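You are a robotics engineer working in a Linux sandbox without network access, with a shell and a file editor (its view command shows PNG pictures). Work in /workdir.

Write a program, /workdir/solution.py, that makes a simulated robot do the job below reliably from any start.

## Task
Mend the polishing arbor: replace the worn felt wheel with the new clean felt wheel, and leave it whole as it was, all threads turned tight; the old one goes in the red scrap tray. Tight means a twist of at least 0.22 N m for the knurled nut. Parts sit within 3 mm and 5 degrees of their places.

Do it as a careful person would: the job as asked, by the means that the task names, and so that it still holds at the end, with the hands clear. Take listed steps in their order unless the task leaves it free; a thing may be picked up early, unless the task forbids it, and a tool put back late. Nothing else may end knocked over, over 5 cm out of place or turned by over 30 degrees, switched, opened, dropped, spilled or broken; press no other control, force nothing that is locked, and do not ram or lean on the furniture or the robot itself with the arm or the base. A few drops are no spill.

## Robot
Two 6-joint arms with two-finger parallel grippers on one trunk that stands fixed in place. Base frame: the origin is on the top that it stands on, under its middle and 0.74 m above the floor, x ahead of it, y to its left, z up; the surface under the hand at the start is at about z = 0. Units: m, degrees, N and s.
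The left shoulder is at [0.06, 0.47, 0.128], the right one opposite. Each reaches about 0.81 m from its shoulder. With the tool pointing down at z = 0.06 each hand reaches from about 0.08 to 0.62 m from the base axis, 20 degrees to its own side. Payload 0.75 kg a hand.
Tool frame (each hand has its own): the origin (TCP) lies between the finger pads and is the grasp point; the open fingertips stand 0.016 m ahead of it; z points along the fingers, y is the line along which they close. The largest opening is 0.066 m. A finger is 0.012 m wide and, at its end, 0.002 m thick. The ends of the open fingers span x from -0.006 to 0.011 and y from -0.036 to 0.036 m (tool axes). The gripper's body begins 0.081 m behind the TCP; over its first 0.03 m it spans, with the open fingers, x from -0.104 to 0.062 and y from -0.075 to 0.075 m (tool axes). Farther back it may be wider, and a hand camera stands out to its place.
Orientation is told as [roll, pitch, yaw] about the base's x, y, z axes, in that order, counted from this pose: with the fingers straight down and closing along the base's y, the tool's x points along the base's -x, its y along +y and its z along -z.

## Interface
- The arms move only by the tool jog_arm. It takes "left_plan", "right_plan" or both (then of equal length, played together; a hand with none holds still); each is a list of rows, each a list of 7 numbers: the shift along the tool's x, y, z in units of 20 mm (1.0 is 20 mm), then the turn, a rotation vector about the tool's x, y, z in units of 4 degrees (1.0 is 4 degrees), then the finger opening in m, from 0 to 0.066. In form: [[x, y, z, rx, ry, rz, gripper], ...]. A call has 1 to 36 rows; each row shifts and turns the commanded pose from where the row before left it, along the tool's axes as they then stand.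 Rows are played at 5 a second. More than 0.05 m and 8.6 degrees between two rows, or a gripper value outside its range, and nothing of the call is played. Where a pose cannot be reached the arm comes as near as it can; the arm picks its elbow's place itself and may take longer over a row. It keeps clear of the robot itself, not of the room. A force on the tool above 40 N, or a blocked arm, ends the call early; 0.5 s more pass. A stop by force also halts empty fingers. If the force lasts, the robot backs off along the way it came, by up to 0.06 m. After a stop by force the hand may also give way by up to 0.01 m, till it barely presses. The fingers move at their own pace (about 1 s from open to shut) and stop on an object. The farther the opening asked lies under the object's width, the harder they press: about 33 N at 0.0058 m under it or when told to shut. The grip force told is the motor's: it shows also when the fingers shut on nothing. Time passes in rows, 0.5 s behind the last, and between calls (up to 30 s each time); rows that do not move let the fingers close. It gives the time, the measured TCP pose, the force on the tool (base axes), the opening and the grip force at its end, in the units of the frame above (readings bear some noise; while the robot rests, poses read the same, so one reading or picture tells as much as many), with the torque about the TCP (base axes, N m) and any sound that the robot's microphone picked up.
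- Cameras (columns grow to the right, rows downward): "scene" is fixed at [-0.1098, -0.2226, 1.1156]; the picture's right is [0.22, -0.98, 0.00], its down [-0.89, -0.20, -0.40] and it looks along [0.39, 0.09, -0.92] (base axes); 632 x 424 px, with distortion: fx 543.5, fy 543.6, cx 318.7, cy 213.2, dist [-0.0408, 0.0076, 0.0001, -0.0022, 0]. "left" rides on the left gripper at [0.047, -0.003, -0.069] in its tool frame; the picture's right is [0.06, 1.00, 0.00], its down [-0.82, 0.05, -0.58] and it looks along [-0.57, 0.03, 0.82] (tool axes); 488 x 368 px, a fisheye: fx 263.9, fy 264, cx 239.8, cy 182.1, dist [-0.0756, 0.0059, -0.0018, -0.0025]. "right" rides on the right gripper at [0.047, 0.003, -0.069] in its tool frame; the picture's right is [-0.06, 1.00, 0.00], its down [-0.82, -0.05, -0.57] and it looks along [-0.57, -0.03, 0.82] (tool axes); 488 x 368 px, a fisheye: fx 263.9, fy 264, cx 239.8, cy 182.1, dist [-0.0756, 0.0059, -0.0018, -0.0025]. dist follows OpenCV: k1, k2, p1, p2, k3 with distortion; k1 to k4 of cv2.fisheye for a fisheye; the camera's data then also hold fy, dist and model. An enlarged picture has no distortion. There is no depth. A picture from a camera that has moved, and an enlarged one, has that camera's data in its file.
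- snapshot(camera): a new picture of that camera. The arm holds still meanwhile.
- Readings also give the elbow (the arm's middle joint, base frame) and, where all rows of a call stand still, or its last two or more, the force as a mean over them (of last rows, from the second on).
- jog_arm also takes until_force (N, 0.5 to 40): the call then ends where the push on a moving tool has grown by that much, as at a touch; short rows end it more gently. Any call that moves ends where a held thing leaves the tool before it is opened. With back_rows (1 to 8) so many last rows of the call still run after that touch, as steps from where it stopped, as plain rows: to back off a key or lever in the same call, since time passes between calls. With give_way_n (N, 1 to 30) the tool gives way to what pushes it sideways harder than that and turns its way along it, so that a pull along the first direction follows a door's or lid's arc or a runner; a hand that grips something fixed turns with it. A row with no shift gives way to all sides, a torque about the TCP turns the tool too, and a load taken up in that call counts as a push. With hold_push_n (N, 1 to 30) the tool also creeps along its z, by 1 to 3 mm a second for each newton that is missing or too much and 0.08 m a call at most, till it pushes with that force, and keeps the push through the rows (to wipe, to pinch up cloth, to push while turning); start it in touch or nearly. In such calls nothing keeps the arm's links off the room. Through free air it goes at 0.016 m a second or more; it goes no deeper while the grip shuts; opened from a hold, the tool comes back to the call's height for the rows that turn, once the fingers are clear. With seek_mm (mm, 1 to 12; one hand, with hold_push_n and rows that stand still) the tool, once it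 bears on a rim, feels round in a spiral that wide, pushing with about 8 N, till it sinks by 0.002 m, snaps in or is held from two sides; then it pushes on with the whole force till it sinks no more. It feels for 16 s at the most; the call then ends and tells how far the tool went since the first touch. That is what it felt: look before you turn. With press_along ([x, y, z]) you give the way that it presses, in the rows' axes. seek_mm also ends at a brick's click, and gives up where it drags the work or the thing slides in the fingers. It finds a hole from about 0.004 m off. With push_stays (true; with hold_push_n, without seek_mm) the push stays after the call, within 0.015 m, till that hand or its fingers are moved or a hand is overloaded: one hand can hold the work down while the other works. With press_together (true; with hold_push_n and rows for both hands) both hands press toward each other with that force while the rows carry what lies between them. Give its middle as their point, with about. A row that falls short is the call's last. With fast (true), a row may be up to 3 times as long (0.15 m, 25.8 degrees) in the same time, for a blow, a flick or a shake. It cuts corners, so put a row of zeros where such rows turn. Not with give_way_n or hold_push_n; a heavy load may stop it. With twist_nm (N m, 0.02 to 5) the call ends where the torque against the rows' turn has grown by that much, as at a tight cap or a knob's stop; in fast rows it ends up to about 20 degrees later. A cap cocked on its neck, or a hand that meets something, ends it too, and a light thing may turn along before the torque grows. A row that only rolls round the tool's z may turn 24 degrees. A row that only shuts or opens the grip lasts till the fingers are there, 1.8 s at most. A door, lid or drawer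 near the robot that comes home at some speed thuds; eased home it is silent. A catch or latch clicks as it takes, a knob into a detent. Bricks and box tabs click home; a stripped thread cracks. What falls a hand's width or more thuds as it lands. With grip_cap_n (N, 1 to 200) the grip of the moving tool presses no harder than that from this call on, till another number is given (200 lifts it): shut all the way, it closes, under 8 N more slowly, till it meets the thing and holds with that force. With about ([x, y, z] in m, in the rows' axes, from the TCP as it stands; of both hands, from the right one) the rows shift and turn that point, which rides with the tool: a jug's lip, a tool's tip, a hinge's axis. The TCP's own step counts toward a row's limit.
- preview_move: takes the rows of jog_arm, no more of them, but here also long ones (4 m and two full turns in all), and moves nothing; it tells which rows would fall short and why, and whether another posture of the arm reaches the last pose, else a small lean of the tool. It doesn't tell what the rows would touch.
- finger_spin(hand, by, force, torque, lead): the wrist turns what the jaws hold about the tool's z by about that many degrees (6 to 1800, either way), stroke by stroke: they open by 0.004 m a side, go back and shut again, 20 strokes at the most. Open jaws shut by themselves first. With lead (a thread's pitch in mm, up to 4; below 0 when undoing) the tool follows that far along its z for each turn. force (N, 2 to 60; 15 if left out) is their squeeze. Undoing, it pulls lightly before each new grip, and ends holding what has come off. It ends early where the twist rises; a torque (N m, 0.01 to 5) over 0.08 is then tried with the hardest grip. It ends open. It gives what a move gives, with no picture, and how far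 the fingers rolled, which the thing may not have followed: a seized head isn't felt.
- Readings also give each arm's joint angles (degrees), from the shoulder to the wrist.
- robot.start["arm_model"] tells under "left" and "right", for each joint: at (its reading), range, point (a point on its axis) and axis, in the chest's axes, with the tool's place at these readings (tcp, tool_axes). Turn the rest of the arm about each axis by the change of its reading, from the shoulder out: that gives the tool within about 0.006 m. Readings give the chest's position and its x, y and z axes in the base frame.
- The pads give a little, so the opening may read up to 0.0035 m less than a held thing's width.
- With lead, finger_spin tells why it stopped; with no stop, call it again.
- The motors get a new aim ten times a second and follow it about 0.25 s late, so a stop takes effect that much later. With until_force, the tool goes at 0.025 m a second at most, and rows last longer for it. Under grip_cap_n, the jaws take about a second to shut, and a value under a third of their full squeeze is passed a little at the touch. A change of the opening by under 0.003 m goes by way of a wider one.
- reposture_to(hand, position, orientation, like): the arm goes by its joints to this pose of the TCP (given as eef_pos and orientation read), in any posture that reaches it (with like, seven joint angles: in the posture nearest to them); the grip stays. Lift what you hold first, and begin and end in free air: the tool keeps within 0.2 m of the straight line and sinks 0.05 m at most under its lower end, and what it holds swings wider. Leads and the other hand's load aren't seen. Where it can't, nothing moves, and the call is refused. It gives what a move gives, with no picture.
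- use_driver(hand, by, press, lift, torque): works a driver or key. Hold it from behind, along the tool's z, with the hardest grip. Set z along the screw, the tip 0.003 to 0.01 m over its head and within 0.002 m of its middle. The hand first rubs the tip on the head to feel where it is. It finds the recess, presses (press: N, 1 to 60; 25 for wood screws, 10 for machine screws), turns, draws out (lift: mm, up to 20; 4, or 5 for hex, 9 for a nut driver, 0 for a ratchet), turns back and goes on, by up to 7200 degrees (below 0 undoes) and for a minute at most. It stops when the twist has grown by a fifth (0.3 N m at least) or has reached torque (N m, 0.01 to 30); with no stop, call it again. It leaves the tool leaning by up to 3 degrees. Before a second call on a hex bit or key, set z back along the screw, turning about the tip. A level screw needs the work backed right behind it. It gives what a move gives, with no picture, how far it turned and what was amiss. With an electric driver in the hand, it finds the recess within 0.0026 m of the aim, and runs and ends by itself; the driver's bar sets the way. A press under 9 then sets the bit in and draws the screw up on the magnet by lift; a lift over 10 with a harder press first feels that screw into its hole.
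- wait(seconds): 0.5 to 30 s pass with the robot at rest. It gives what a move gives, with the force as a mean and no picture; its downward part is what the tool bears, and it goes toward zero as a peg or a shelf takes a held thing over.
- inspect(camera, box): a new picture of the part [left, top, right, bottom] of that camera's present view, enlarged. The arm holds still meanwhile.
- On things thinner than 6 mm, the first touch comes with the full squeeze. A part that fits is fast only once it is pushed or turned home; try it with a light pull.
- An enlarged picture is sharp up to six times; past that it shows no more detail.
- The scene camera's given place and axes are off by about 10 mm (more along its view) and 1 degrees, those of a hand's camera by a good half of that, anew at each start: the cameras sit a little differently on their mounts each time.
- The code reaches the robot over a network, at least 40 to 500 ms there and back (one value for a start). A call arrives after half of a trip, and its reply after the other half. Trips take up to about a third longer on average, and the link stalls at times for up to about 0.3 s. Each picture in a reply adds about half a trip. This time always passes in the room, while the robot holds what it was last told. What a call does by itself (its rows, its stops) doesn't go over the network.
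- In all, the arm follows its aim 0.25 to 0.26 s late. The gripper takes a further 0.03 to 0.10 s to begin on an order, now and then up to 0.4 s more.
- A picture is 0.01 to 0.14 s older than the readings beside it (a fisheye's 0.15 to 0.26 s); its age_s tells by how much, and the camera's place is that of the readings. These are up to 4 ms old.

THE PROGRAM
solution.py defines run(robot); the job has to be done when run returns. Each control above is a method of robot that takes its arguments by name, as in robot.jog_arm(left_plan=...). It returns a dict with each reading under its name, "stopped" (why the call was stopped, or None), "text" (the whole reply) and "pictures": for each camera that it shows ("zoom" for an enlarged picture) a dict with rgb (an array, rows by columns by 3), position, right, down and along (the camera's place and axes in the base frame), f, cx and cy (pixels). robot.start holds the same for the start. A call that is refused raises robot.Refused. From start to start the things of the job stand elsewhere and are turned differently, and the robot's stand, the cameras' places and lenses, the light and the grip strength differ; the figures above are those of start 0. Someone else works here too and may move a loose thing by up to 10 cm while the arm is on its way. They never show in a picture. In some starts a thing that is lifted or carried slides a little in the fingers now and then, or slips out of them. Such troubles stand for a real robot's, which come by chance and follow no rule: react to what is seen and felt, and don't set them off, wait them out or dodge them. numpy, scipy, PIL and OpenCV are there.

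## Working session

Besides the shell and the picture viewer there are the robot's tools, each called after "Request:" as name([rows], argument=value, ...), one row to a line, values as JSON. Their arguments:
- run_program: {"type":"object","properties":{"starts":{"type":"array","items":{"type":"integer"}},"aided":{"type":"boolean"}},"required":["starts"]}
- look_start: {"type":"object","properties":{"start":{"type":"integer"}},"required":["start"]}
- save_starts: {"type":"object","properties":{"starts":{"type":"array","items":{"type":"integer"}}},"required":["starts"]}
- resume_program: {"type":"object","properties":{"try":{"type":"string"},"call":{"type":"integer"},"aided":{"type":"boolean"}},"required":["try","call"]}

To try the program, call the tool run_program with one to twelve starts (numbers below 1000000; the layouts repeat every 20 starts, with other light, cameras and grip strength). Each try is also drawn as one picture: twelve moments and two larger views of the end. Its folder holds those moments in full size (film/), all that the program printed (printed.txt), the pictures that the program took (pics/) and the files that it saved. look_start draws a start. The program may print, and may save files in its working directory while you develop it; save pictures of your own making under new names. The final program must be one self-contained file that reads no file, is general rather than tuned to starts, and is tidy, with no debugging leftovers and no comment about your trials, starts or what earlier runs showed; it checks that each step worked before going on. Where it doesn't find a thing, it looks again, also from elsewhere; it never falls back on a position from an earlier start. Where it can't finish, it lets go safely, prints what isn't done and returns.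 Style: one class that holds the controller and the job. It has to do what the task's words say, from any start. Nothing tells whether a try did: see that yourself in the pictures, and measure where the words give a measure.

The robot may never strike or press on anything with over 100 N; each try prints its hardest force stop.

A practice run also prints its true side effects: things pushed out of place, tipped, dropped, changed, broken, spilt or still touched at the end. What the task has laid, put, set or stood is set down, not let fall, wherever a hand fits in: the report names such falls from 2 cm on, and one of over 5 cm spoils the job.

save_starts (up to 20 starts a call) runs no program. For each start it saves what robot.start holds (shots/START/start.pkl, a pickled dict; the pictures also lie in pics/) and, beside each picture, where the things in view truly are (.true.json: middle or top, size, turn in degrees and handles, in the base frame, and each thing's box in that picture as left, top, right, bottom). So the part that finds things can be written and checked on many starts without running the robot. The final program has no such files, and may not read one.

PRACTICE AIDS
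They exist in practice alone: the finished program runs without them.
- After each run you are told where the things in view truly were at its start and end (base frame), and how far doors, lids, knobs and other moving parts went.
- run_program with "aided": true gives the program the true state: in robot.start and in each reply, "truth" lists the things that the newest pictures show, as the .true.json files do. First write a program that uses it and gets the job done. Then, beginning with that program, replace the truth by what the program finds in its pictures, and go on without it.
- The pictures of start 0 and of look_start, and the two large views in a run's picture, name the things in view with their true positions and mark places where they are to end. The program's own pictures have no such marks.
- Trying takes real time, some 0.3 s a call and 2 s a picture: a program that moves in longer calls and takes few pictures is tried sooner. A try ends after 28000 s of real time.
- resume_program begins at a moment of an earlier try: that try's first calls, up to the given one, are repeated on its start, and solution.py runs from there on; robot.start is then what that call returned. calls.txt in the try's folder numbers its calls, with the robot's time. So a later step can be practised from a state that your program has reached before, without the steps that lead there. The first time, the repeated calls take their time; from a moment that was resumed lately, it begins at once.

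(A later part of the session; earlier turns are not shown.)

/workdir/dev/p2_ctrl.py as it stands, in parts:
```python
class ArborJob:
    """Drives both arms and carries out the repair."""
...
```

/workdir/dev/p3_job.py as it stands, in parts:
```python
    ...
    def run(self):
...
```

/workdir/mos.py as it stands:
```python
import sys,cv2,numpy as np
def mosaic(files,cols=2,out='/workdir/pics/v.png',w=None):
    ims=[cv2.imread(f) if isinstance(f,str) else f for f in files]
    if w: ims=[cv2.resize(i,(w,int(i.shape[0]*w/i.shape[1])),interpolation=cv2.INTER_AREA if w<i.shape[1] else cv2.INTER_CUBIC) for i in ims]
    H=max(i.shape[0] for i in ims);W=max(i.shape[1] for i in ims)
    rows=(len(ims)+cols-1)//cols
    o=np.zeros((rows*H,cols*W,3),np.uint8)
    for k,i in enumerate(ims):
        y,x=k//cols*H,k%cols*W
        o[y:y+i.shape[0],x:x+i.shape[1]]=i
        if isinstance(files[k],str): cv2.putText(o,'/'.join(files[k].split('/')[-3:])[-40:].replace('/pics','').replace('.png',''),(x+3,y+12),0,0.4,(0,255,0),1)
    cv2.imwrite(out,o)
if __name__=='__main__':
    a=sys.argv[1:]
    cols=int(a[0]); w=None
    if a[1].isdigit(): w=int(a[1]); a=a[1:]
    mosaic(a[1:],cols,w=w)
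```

```bash
cd /workdir; cat > dev/final.sh <<'E'
#!/bin/bash
cd /workdir/dev; (cat p1_head.py p2_ctrl.py p3_job.py; printf 'def run(robot):\n    ArborJob(robot).run()\n') > ../solution.py; python3 -m py_compile ../solution.py
E
chmod +x dev/final.sh; dev/final.sh; cp solution.py good_v1.py; cp -r dev dev_good1
for s in 1 5; do echo == $s; sed -n '/STEP mount/,/STEP fit/p' runs/021_start$s/log.txt | grep  "LOWER\|HOLD\|Setb\|NOTE\|stopped" | cut -c1-210; done; grep -B3 -A3 stopped\ in.*force runs/021_start4/log.txt | cut -c1-250
```

```text
== 1
NOTE clean wheel [342.2 287.9   0.8] tilt 2.0 yaw 25.1 
NOTE clean wheel [343.5 287.2   1. ] tilt 1.9 yaw 24.7 
NOTE clean wheel [343.8 286.5   0.5] tilt 2.2 yaw 24.5 
#170 277s jog_ar l 12  [345.7 287.1 113.4] [2.9, -2.7, 47.4] F [1.9, -0.7, 1.0] M 0.02 g 0.0001 18.1 stopped in row 12 (left hand): the held thing left the tool; the commanded pose is now the measured one
Setback: the clean wheel slipped out of the fingers.
NOTE clean wheel [338.9 287.5   0.3] tilt 2.0 yaw 25.4 
NOTE clean wheel [340.2 287.    1.3] tilt 2.0 yaw 25.1 
NOTE clean wheel [266.8 346.3   4.9] tilt 2.2 yaw 27.4 
NOTE clean wheel [264.2 346.4   1.9] tilt 2.1 yaw 26.5 
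NOTE clean wheel [265.5 345.6   1.9] tilt 2.4 yaw 26.1 
NOTE clean wheel [266.3 345.1   1.6] tilt 2.3 yaw 25.9 
#198 324s jog_ar l 11  [269.6 345.  102.5] [2.6, -2.6, 48.7] F [0.8, -0.5, 3.9] M -0.01 g 0.0 23.0 stopped in row 9 (left hand): the held thing left the tool; the commanded pose is now the measured one
Setback: the clean wheel slipped out of the fingers.
NOTE clean wheel [261.8 346.6   1.3] tilt 2.1 yaw 26.9 
NOTE clean wheel [263.7 346.5   1.7] tilt 2.0 yaw 27.0 
NOTE clean wheel [264.1 345.8   2. ] tilt 2.2 yaw 26.5 
NOTE clean wheel [265.1 345.4   1.8] tilt 2.4 yaw 26.3 
HOLD True clean wheel mm   0.5  -0.1   0.2 deg  -0.0   0.2  -0.2 pos [ 1.5  0.2 47.9]
HOLD True clean wheel mm  -0.2  -0.0   5.3 deg   0.1  -0.3   1.2 pos [ 1.3  0.1 53.2]
LOWER clean wheel 61.5/-0 59.9/3 57.3/2 51.0/1 48.9/3 47.7/2 44.5/3 42.6/5 40.4/3 35.0/1 32.4/3 29.6/3 27.2/5 25.5/9 24.1/13 22.5/15 21.1/16 19.7/17 19.0/18
HOLD True clean wheel mm   2.1   0.1  -0.1 deg  -0.1   2.9  -0.3 pos [ 3.4  0.2 53.2]
NOTE clean wheel [261.3  75.7  92. ] tilt 2.0 yaw -90.1 stack
LOWER clean wheel 14.9/-1 15.0/2 14.0/2
HOLD True clean wheel mm  -0.0  -0.0   0.0 deg   0.0   0.0  -0.2 pos [ 3.4  0.2 53.2]
NOTE clean wheel [261.3  75.3  87. ] tilt 0.3 yaw -87.0 stack
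LOWER clean wheel 12.9/3 12.5/3 9.5/12 9.4/13 9.3/17
HOLD True clean wheel mm   0.3   0.0  -0.0 deg  -0.0   0.4   0.2 pos [ 3.7  0.2 53.2]
NOTE clean wheel [261.6  75.1  82.2] tilt 0.2 yaw -93.0 stack
LOWER clean wheel 8.3/3 8.2/8 8.0/14
HOLD True clean wheel mm   0.5  -0.0  -0.1 deg   0.1   0.5   0.3 pos [ 4.2  0.2 53.1]
NOTE clean wheel [261.4  75.4  81.1] tilt 0.5 yaw -87.4 stack
LOWER clean wheel 7.7/1 7.8/4 7.7/11
HOLD True clean wheel mm   0.5   0.1  -0.1 deg  -0.2   0.4  -0.7 pos [ 4.7  0.3 53. ]
NOTE clean wheel [261.3  75.3  80.8] tilt 0.5 yaw -92.3 stack
Setback: the clean wheel does not go down on the flange.
#288 451s jog_ar l 6  [282.4 220.1 188.4] [3.8, -2.0, -53.4] F [3.4, -3.5, 1.0] M 0.01 g 0.0002 25.3 heard: thud | stopped in row 6 (left hand): the held thing left the tool; the commanded pose is now the measu
Setback: the clean wheel slipped out of the fingers.
NOTE clean wheel [281.4 224.2  -0.1] tilt 0.6 yaw -77.2 
NOTE clean wheel [282.  222.7   1. ] tilt 0.8 yaw -78.6 
NOTE clean wheel [282.1 222.1   1.2] tilt 1.0 yaw -78.9 
NOTE clean wheel [282.1 222.1   1. ] tilt 1.1 yaw -79.3 
HOLD True clean wheel mm  -0.0   0.7   0.2 deg  -0.1   0.1  -0.1 pos [ 1.1  0.1 49.3]
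HOLD True clean wheel mm  -0.0   0.0   0.0 deg  -0.0  -0.1  -0.0 pos [ 1.1  0.1 49.3]
LOWER clean wheel 61.9/1 59.7/2 55.8/2 52.4/2 50.5/3 45.5/2 39.7/2 38.6/2 36.3/2 33.9/2 30.6/3 27.8/2 25.0/3 22.2/3 19.4/3 16.0/4 14.6/4 11.0/3 8.3/4 4.6/4 1.6/3 0.1/10 -0.0/15 -0.1/18
HOLD True clean wheel mm   0.4   0.1  -0.1 deg  -0.1   0.6  -0.5 pos [ 1.5  0.2 49.2]
NOTE clean wheel [261.7  74.7  73. ] tilt 0.2 yaw -89.6 stack
NOTE clean wheel [261.8  74.5  72.7] tilt 0.3 yaw -89.7 stack
== 5
NOTE clean wheel [228.2 154.    2. ] tilt 0.5 yaw 51.0 
NOTE clean wheel [227.9 154.9   2.2] tilt 0.4 yaw 51.0 
NOTE clean wheel [227.8 155.6   1.9] tilt 0.3 yaw 51.3 
HOLD True clean wheel mm  -0.0   0.9  -0.0 deg   0.0  -0.0   0.2 pos [ 6.5 -0.  48.9]
HOLD True clean wheel mm   0.9   0.1   4.5 deg   0.3  -0.3   2.4 pos [ 7.4  0.1 53.4]
LOWER clean wheel 60.5/-2 57.6/2 57.1/0 56.6/2
HOLD True clean wheel mm   0.0   0.0  -0.0 deg  -0.1   0.1  -0.6 pos [ 7.4  0.1 53.4]
NOTE clean wheel [204.3 -32.9 129.6] tilt 0.5 yaw 91.4 stack
LOWER clean wheel 54.9/-0 53.9/2 49.9/3 47.7/3 45.5/2 42.1/8 41.0/8 32.7/3 31.3/1 30.4/4 29.5/7 27.6/15 27.1/16 26.8/18
HOLD True clean wheel mm   3.2   0.1  -0.7 deg  -0.0   4.5   0.3 pos [10.6  0.2 52.6]
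NOTE clean wheel [203.5 -29.8 100. ] tilt 3.3 yaw 93.4 stack
LOWER clean wheel 23.1/2 20.3/2 18.4/3 16.8/3 13.0/8 13.0/6 13.0/13
HOLD True clean wheel mm   1.2   0.0  -0.4 deg   0.1   1.7   0.4 pos [11.8  0.2 52.3]
NOTE clean wheel [203.6 -29.5  86. ] tilt 1.6 yaw 87.3 stack
LOWER clean wheel 11.2/3 10.8/8 10.8/14
HOLD True clean wheel mm   0.1   0.0   0.0 deg  -0.1   0.1  -0.4 pos [11.9  0.2 52.3]
NOTE clean wheel [203.7 -30.1  83.7] tilt 0.2 yaw 97.0 stack
LOWER clean wheel 10.0/8 10.1/10 10.1/16
HOLD True clean wheel mm   0.2   0.2  -0.2 deg  -0.4   0.1  -0.7 pos [12.1  0.4 52.1]
NOTE clean wheel [203.8 -30.2  83.2] tilt 0.2 yaw 87.1 stack
Setback: the clean wheel does not go down on the flange.
HOLD True clean wheel mm   1.1  -0.2   4.3 deg   0.8  -0.2   1.9 pos [13.2  0.2 56.4]
LOWER clean wheel 12.4/4 9.1/3 6.0/3 2.8/2 1.1/8 0.9/17
NOTE clean wheel [120.8 178.8   1. ] tilt 0.5 yaw 83.7 
NOTE clean wheel [120.8 178.4   0.7] tilt 0.4 yaw 84.2 
NOTE clean wheel [119.8 177.7   0.6] tilt 0.4 yaw 83.8 
NOTE clean wheel [119.9 178.9   0.8] tilt 0.3 yaw 84.1 
NOTE clean wheel [120.  179.2   1.2] tilt 0.3 yaw 84.2 
HOLD True clean wheel mm   0.3  -0.2   0.2 deg  -0.1   0.1   0.2 pos [ 7.8  0.1 48.6]
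HOLD True clean wheel mm   0.2  -0.0   2.2 deg   0.3  -0.1   1.7 pos [ 8.   0.1 50.7]
LOWER clean wheel 59.1/2 56.9/2 51.8/-0 50.3/3 48.7/2 46.9/3 42.0/9 38.5/3 33.4/3 29.5/2 28.4/2 26.5/4 23.9/3 21.3/4 17.7/4 16.0/7 13.8/6 13.5/10 12.7/12
HOLD True clean wheel mm   1.2   0.0  -0.2 deg  -0.2   1.7  -0.4 pos [ 9.2  0.2 50.5]
NOTE clean wheel [202.5 -29.6  85.7] tilt 1.5 yaw 91.0 stack
LOWER clean wheel 8.9/-2 8.9/2 8.7/7
HOLD True clean wheel mm   0.1   0.0  -0.0 deg  -0.0   0.1  -0.1 pos [ 9.3  0.2 50.5]
NOTE clean wheel [202.9 -30.   81.7] tilt 0.3 yaw 93.4 stack
LOWER clean wheel 7.5/10 4.2/6 1.9/6 0.2/8 -0.6/13 -0.6/15
HOLD True clean wheel mm   0.3   0.0  -0.1 deg  -0.1   0.4  -0.5 pos [ 9.6  0.2 50.4]
NOTE clean wheel [202.7 -29.9  72.5] tilt 0.1 yaw 89.3 stack
NOTE clean wheel [202.5 -30.8  72.2] tilt 0.2 yaw 88.7 stack
   fit v218 0.86 hole:68 face:155/0.95 knurl:0/1.00 moved mm   0.6  -0.2  -0.2 deg  -0.1  -0.1   0.2
   fit v218 0.87 hole:59 face:165/0.96 knurl:0/1.00 moved mm   0.6  -0.2  -0.2 deg  -0.1  -0.1  -0.4
HOLD True nut mm   0.2  -0.6   0.2 deg   0.1   0.1   0.4 pos [ 0.7  0.  19.5]
#228 374s jog_ar l 1  [306.1  19.1 144.6] [-0.9, -1.0, 84.0] F [1.2, -1.6, 0.7] M -0.04 g 0.04 32.6 stopped in row 1 (left hand): the force on the tool passed its limit at 40 N (the readings are from after the stop); the commanded pose is now the mea
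LOWER nut 4.8/2 2.1/2 -0.7/1
NOTE nut [306.   19.1 127. ] tilt 0.0 yaw 0.3 stack
#229 382s jog_ar l 36 {'twist_nm': 0.15} [306.3  19.2 143.7] [-1.3, 0.5, 156.9] F [-3.8, 7.6, -7.2] M 0.06 g 0.04 33.0 
```

```bash
cd /workdir; grep -h "LOWER clean" runs/021_start{0,3,4,6,7,8,9,10,11,12}/log.txt | cut -c19-220; for s in 0 6; do echo == $s; sed -n '/STEP fit/,$p' runs/021_start$s/log.txt | grep  "LOWER\|HOLD\|Setb\|NOTE\|stopped\|PULL" | cut -c1-150 | head -18; done; for s in 0 1 3 4 5 6 7 8 9 10 11 12; do sed -n '/STEP fit/,$p' runs/021_start$s/log.txt | grep "TWIST\|PULL" | awk '{printf "%s/%s ",$2,$4}'; echo; done
```

```text
60.1/2 56.7/1 55.6/2 50.8/3 48.9/2 46.4/3 43.7/3 43.1/10 41.7/10 34.4/2 31.9/4 30.3/8 29.0/12 28.2/14 27.2/16 26.5/15 25.0/19
22.8/-0 21.7/-1 20.8/4 17.3/4 14.0/5 11.0/6 10.2/13 10.2/16
10.0/5 9.6/3 6.8/3 4.9/7 1.5/7 0.5/15 0.2/18
59.3/2 55.6/3 53.9/-1 51.1/2 44.1/2 41.5/-2 41.5/-1 38.6/3 33.2/1 32.1/3 30.0/3 27.2/3 23.1/2 19.4/1 17.8/3 15.4/2 12.8/3 9.3/3 5.7/2 3.2/3 2.0/8 1.9/13 1.9/15
58.4/2 56.2/2 52.8/2 49.3/2 46.3/3 43.6/-1 41.2/2 40.9/8 35.5/3 33.6/2 29.3/2 27.7/3 25.2/3 22.1/3 19.2/4 16.5/4 13.7/3 10.1/4 7.9/4 4.9/4 1.4/4 -0.4/9 -0.5/14 -0.8/15
55.5/1 52.5/2 50.6/2 46.8/1 45.1/2 41.7/8 41.6/7 36.9/2 33.7/2 31.6/3 28.8/2 24.3/0 22.3/2 19.9/2 17.1/3 14.2/5 12.6/11 9.6/6 7.2/6 4.9/6 2.0/6 -0.1/10 -0.3/13 -0.4/17
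58.7/2 55.9/2 51.9/2 50.0/2 46.4/2 42.4/1 42.0/8 42.0/10
39.5/2 38.3/3 33.5/4 29.1/-1 28.0/1 24.5/1 22.2/3 18.4/2 15.6/3 13.5/6 9.6/4 7.4/3 5.0/4 4.4/8 0.8/9 0.7/14 0.5/17
60.8/1 59.7/2 55.6/3 51.9/1 48.1/1 45.5/2 44.3/1 42.4/9 38.3/3 35.3/3 32.2/3 29.1/2 26.2/3 23.8/3 21.8/3 18.3/4 17.3/5 14.9/9 14.0/12 11.2/9 5.8/7 1.8/6 1.6/15 1.4/15
59.0/2 51.7/1 51.9/1 49.6/2 43.8/-2 43.2/1 40.7/1 35.9/2 33.4/1 31.4/3 26.6/0 26.2/3 23.4/4 20.7/4 17.2/4 13.8/3 11.0/3 8.3/3 5.1/3 2.0/2 -0.0/9 -0.0/13 -0.0/15
58.7/2 55.1/3 51.4/3 49.3/2 47.9/-1 45.7/3 41.8/7 41.3/10 41.2/12
39.6/0 39.6/2 36.7/3 33.6/3 30.1/2 27.6/4 24.6/3 21.3/4 18.3/4 15.5/4 12.1/2 9.8/4 6.9/2 2.6/3 0.3/2 -0.1/11 -0.1/15
59.5/-0 57.3/2 53.1/2 50.9/3 48.3/4 45.3/2 42.5/3 41.1/6 36.9/3 34.0/3 30.3/3 27.6/3 24.7/2 21.1/2 18.8/3 15.8/3 13.5/3 10.8/2 8.3/3 4.5/4 1.3/3 -0.3/11 -0.4/16 -0.4/18
59.9/3 52.6/2 51.7/2 48.8/2 45.5/3 45.1/2 41.0/8 36.7/2 34.1/3 29.5/3 29.0/-2 25.9/2 23.0/3 19.2/3 16.0/-1 13.1/1 9.0/2 8.3/1 4.0/2 1.6/0 -0.2/8 -0.2/12 -0.4/14
== 0
NOTE nut [259.9 341.4  -0.2] tilt 0.8 yaw 170.0 
NOTE nut [259.9 341.4   0.7] tilt 1.0 yaw 169.8 
NOTE nut [259.8 340.6   0.8] tilt 1.3 yaw 169.6 
HOLD True nut mm   1.0  -0.6   3.2 deg  -0.2   4.3  -1.0 pos [ 2.   0.2 23.5]
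Setback: the nut does not sit square in the fingers.
HOLD True nut mm  -0.0  -0.0  -0.2 deg   0.0   0.0  -0.0 pos [ 2.   0.2 23.3]
LOWER nut 15.3/3 11.5/3 9.0/3 5.1/4 4.0/12
NOTE nut [260.5 338.8   4. ] tilt 0.2 yaw 170.7 
NOTE nut [260.8 339.7  -0.5] tilt 0.6 yaw 170.3 
NOTE nut [261.  340.3  -0.3] tilt 0.9 yaw 170.6 
NOTE nut [260.8 339.5  -0.3] tilt 0.7 yaw 169.7 
NOTE nut [260.4 339.1   0.7] tilt 0.7 yaw 169.7 
HOLD True nut mm   0.2   1.4  -0.2 deg  -0.3   0.1   1.0 pos [ 0.7  0.2 19.3]
LOWER nut 3.7/3 0.1/7 0.0/11 0.0/16
NOTE nut [309.5 122.7 127. ] tilt 0.0 yaw 0.5 stack
NOTE nut [309.5 122.7 125.6] tilt 0.0 yaw 0.5 stack
PULL False 1.4/-22 1.4/3
NOTE nut [309.3 123.6 125.5] tilt 0.3 yaw 0.8 stack
== 6
NOTE nut [  80.3 -199.4    0.2] tilt 0.8 yaw 163.4 
NOTE nut [ 127.  -116.4    1. ] tilt 0.7 yaw 157.3 
Setback: the nut has to be taken another way.
NOTE nut [ 126.3 -117.2   -0.3] tilt 0.4 yaw 158.3 
NOTE nut [ 126.4 -118.1   -1.5] tilt 0.0 yaw 158.0 
NOTE nut [ 126.8 -118.1   -0.8] tilt 0.4 yaw 156.9 
HOLD True nut mm   0.6   0.3  -1.4 deg   0.2   0.2  -1.1 pos [ 1. -0. 18.]
LOWER nut 4.6/2 2.1/1 0.8/5 0.7/12 0.7/16
NOTE nut [252.5 -22.8 127. ] tilt 0.0 yaw -1.1 stack
NOTE nut [252.5 -22.8 125.6] tilt 0.0 yaw -1.1 stack
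PULL False 3.9/-22 3.8/5
NOTE nut [251.8 -23.7 126.1] tilt 0.3 yaw -0.1 stack
NOTE nut [251.8 -23.7 124.7] tilt 0.3 yaw -0.1 stack
NOTE nut [251.8 -23.8 124.7] tilt 0.4 yaw -0.6 stack
NOTE nut [251.8 -23.8 123.3] tilt 0.4 yaw -0.6 stack
NOTE nut [252.3 -23.7 123.3] tilt 0.3 yaw -0.2 stack
NOTE nut [252.3 -23.7 121.9] tilt 0.3 yaw -0.2 stack
NOTE nut [252.2 -23.8 121.8] tilt 0.3 yaw 0.5 stack
False/1.4/3 0.08/-150 0.06/-150 0.07/-150 0.07/-150 0.04/-150 0.07/-149 0.07/99 0.32/99 0.29/98 0.38/96 0.36/95 0.43/94 
False/3.6/1 0.09/-148 0.04/-148 0.09/-148 0.06/-148 0.08/-149 0.06/-149 -0.19/94 0.10/94 0.35/94 0.36/93 0.41/91 
False/2.3/4 0.07/-143 0.08/-144 0.04/-144 0.05/-143 0.03/-144 0.02/-145 0.10/101 0.32/101 0.35/99 0.38/98 0.39/97 
False/0.1/0 0.06/-142 0.06/-142 0.05/-142 0.05/-142 0.07/-142 0.07/-142 0.11/101 0.32/101 0.38/100 0.41/99 
False/1.1/5 0.08/-145 0.05/-145 0.09/-144 0.08/-145 0.06/-144 0.05/-145 -0.16/109 0.07/109 0.32/109 0.37/107 0.44/106 
False/3.8/5 0.08/-140 0.05/-140 0.09/-140 0.07/-140 0.06/-139 0.06/-139 -0.12/106 0.14/106 0.25/106 0.27/104 0.31/103 0.38/102 0.35/100 0.39/99 0.42/97 
False/3.5/1 0.03/-146 0.07/-147 0.06/-147 0.07/-147 0.06/-147 0.04/-147 -0.11/93 0.13/93 0.27/92 0.31/91 0.37/90 0.40/88 0.38/87 0.43/85 
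False/0.0/0 0.03/-149 0.04/-150 0.06/-149 0.06/-149 0.09/-150 0.06/-149 -0.12/96 0.11/96 0.34/95 0.35/94 0.35/92 0.36/91 0.41/90 
False/0.5/1 0.08/-144 0.05/-144 0.03/-144 0.04/-144 0.04/-144 0.04/-144 0.10/106 0.32/106 0.33/105 0.36/104 0.37/102 0.43/100 
False/2.6/5 0.08/-142 0.05/-142 0.04/-143 0.07/-142 0.04/-142 0.06/-142 0.09/104 0.28/104 0.33/103 0.32/101 0.39/100 0.42/99 
False/2.9/6 0.09/-140 0.05/-141 0.05/-141 0.07/-141 0.05/-141 0.05/-142 -0.02/107 0.14/107 0.27/106 0.26/105 0.34/104 0.39/102 0.39/101 0.38/100 0.41/98 
False/3.1/4 0.07/-145 0.03/-145 0.03/-145 0.04/-145 0.08/-145 0.03/-144 -0.19/97 0.06/97 0.34/97 0.39/96 
```

```bash
cd /workdir; sed -n '/recover229/,/LOWER/p' runs/020_start1/log.txt | grep "fit" | cut -c1-120; python3 mos.py 4 400 runs/020_start1/v2{33,34,35,38,40,42}_left.png runs/020_start1/v224_left.png; grep -h -B1 "slipped" runs/02[01]_start*/log.txt | grep "^#" | cut -c1-170
```

```text
   fit v233 0.00 hole:0 face:0/0.00 knurl:0/1.00 moved mm   0.0   0.0   0.0 deg   0.0   0.0   0.0
   fit v233 0.00 hole:0 face:0/0.00 knurl:0/1.00 moved mm   0.0   0.0   0.0 deg   0.0   0.0   0.0
   fit v234 0.93 hole:15 face:24/0.80 knurl:0/1.00 moved mm   1.9   0.7  -4.2 deg   1.8   0.5   7.8
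   fit v235 0.75 hole:28 face:132/0.91 knurl:0/1.00 moved mm   0.8  -0.2  -0.5 deg  -1.8  -0.4  -2.3
   fit v235 0.73 hole:27 face:128/0.91 knurl:0/1.00 moved mm   0.9  -0.2  -0.6 deg  -1.7  -0.4  -2.1
   fit v238 0.87 hole:67 face:215/0.92 knurl:0/1.00 moved mm  -8.6  -2.2   5.3 deg   0.6   2.2   0.2
   fit v238 0.10 hole:5 face:28/0.74 knurl:0/1.00 moved mm  -1.3   0.5   0.8 deg   0.9   4.6   2.7
   fit v240 0.85 hole:64 face:209/0.92 knurl:0/1.00 moved mm   1.5  -0.1   0.1 deg  -0.6   0.2  -0.2
   fit v240 0.44 hole:47 face:97/0.89 knurl:0/1.00 moved mm   1.8   0.9   1.3 deg   2.8  -3.3  -1.9
   fit v242 0.80 hole:60 face:200/0.92 knurl:0/1.00 moved mm   0.1  -1.0   0.2 deg  -0.2   0.5   2.0
   fit v242 0.82 hole:63 face:202/0.92 knurl:0/1.00 moved mm   0.1  -1.0   0.3 deg  -0.3   0.5  -0.4
   fit v250 0.87 stud:0 hub:58/0.85 felt:166/0.96 screw:38 plate:112/0.91 moved mm  -0.3  -0.9  -0.7 deg  -0.1   0.1   0
   fit v250 0.86 stud:0 hub:55/0.85 felt:166/0.96 screw:36 plate:113/0.91 moved mm  -0.3  -0.9  -0.7 deg  -0.1   0.1   0
   fit v253 0.82 stud:0 hub:61/0.81 felt:138/0.96 screw:43 plate:91/0.91 moved mm  -0.6  -0.1   0.6 deg  -0.3   0.1  -0.
   fit v253 0.80 stud:0 hub:60/0.81 felt:129/0.96 screw:37 plate:97/0.91 moved mm  -0.6  -0.1   0.6 deg  -0.3   0.1  -0.
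   fit v254 0.86 hole:59 face:164/0.95 knurl:0/1.00 moved mm  -1.0   0.5  -0.3 deg   0.3   0.0   0.6
   fit v254 0.60 hole:43 face:110/0.94 knurl:0/1.00 moved mm  -1.2   0.1   0.1 deg   0.8   2.0  -2.3
#214 324s jog_ar l 11  [201.4 261.   86.8] [2.8, 3.1, -60.4] F [-1.1, 2.8, 0.8] M 0.01 g 0.0001 18.3 stopped in row 11 (left hand): the held thing left the tool; the comm
#229 345s jog_ar l 6  [195.4 262.4 184. ] [2.4, 3.5, -61.2] F [-1.4, 3.1, -0.5] M 0.02 g 0.0001 25.5 stopped in row 6 (left hand): the held thing left the tool; the comma
#122 211s jog_ar r 2  [ 310.9 -256.6   74.4] [2.4, -5.5, 36.3] F [1.6, 0.1, -1.1] M 0.0 g 0.0 25.8 stopped in row 2 (right hand): the held thing left the tool; the comman
#116 194s jog_ar r 11  [256.   63.1 165.3] [-0.2, -25.0, 69.7] F [2.4, 6.2, 2.4] M -0.03 g 0.0003 23.0 stopped in row 8 (right hand): the held thing left the tool; the co
#170 277s jog_ar l 12  [345.7 287.1 113.4] [2.9, -2.7, 47.4] F [1.9, -0.7, 1.0] M 0.02 g 0.0001 18.1 stopped in row 12 (left hand): the held thing left the tool; the comm
#198 324s jog_ar l 11  [269.6 345.  102.5] [2.6, -2.6, 48.7] F [0.8, -0.5, 3.9] M -0.01 g 0.0 23.0 stopped in row 9 (left hand): the held thing left the tool; the command
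#288 451s jog_ar l 6  [282.4 220.1 188.4] [3.8, -2.0, -53.4] F [3.4, -3.5, 1.0] M 0.01 g 0.0002 25.3 heard: thud | stopped in row 6 (left hand): the held thing left the t
#82 138s jog_ar l 3  [142.8 181.3  35.4] [-2.2, -1.6, -74.8] F [-1.3, 3.4, -1.1] M 0.03 g 0.0 25.7 stopped in row 3 (left hand): the held thing left the tool; the command
#143 224s jog_ar l 11  [332.7 170.4 115.1] [-1.5, -6.6, 13.5] F [0.1, -0.3, -0.7] M -0.07 g 0.0003 22.7 stopped in row 11 (left hand): the held thing left the tool; the c
#167 259s jog_ar l 12  [332.3 171.  107.6] [-1.9, -6.6, 16.0] F [0.7, -0.7, 4.3] M -0.01 g 0.0001 22.7 stopped in row 11 (left hand): the held thing left the tool; the co
```

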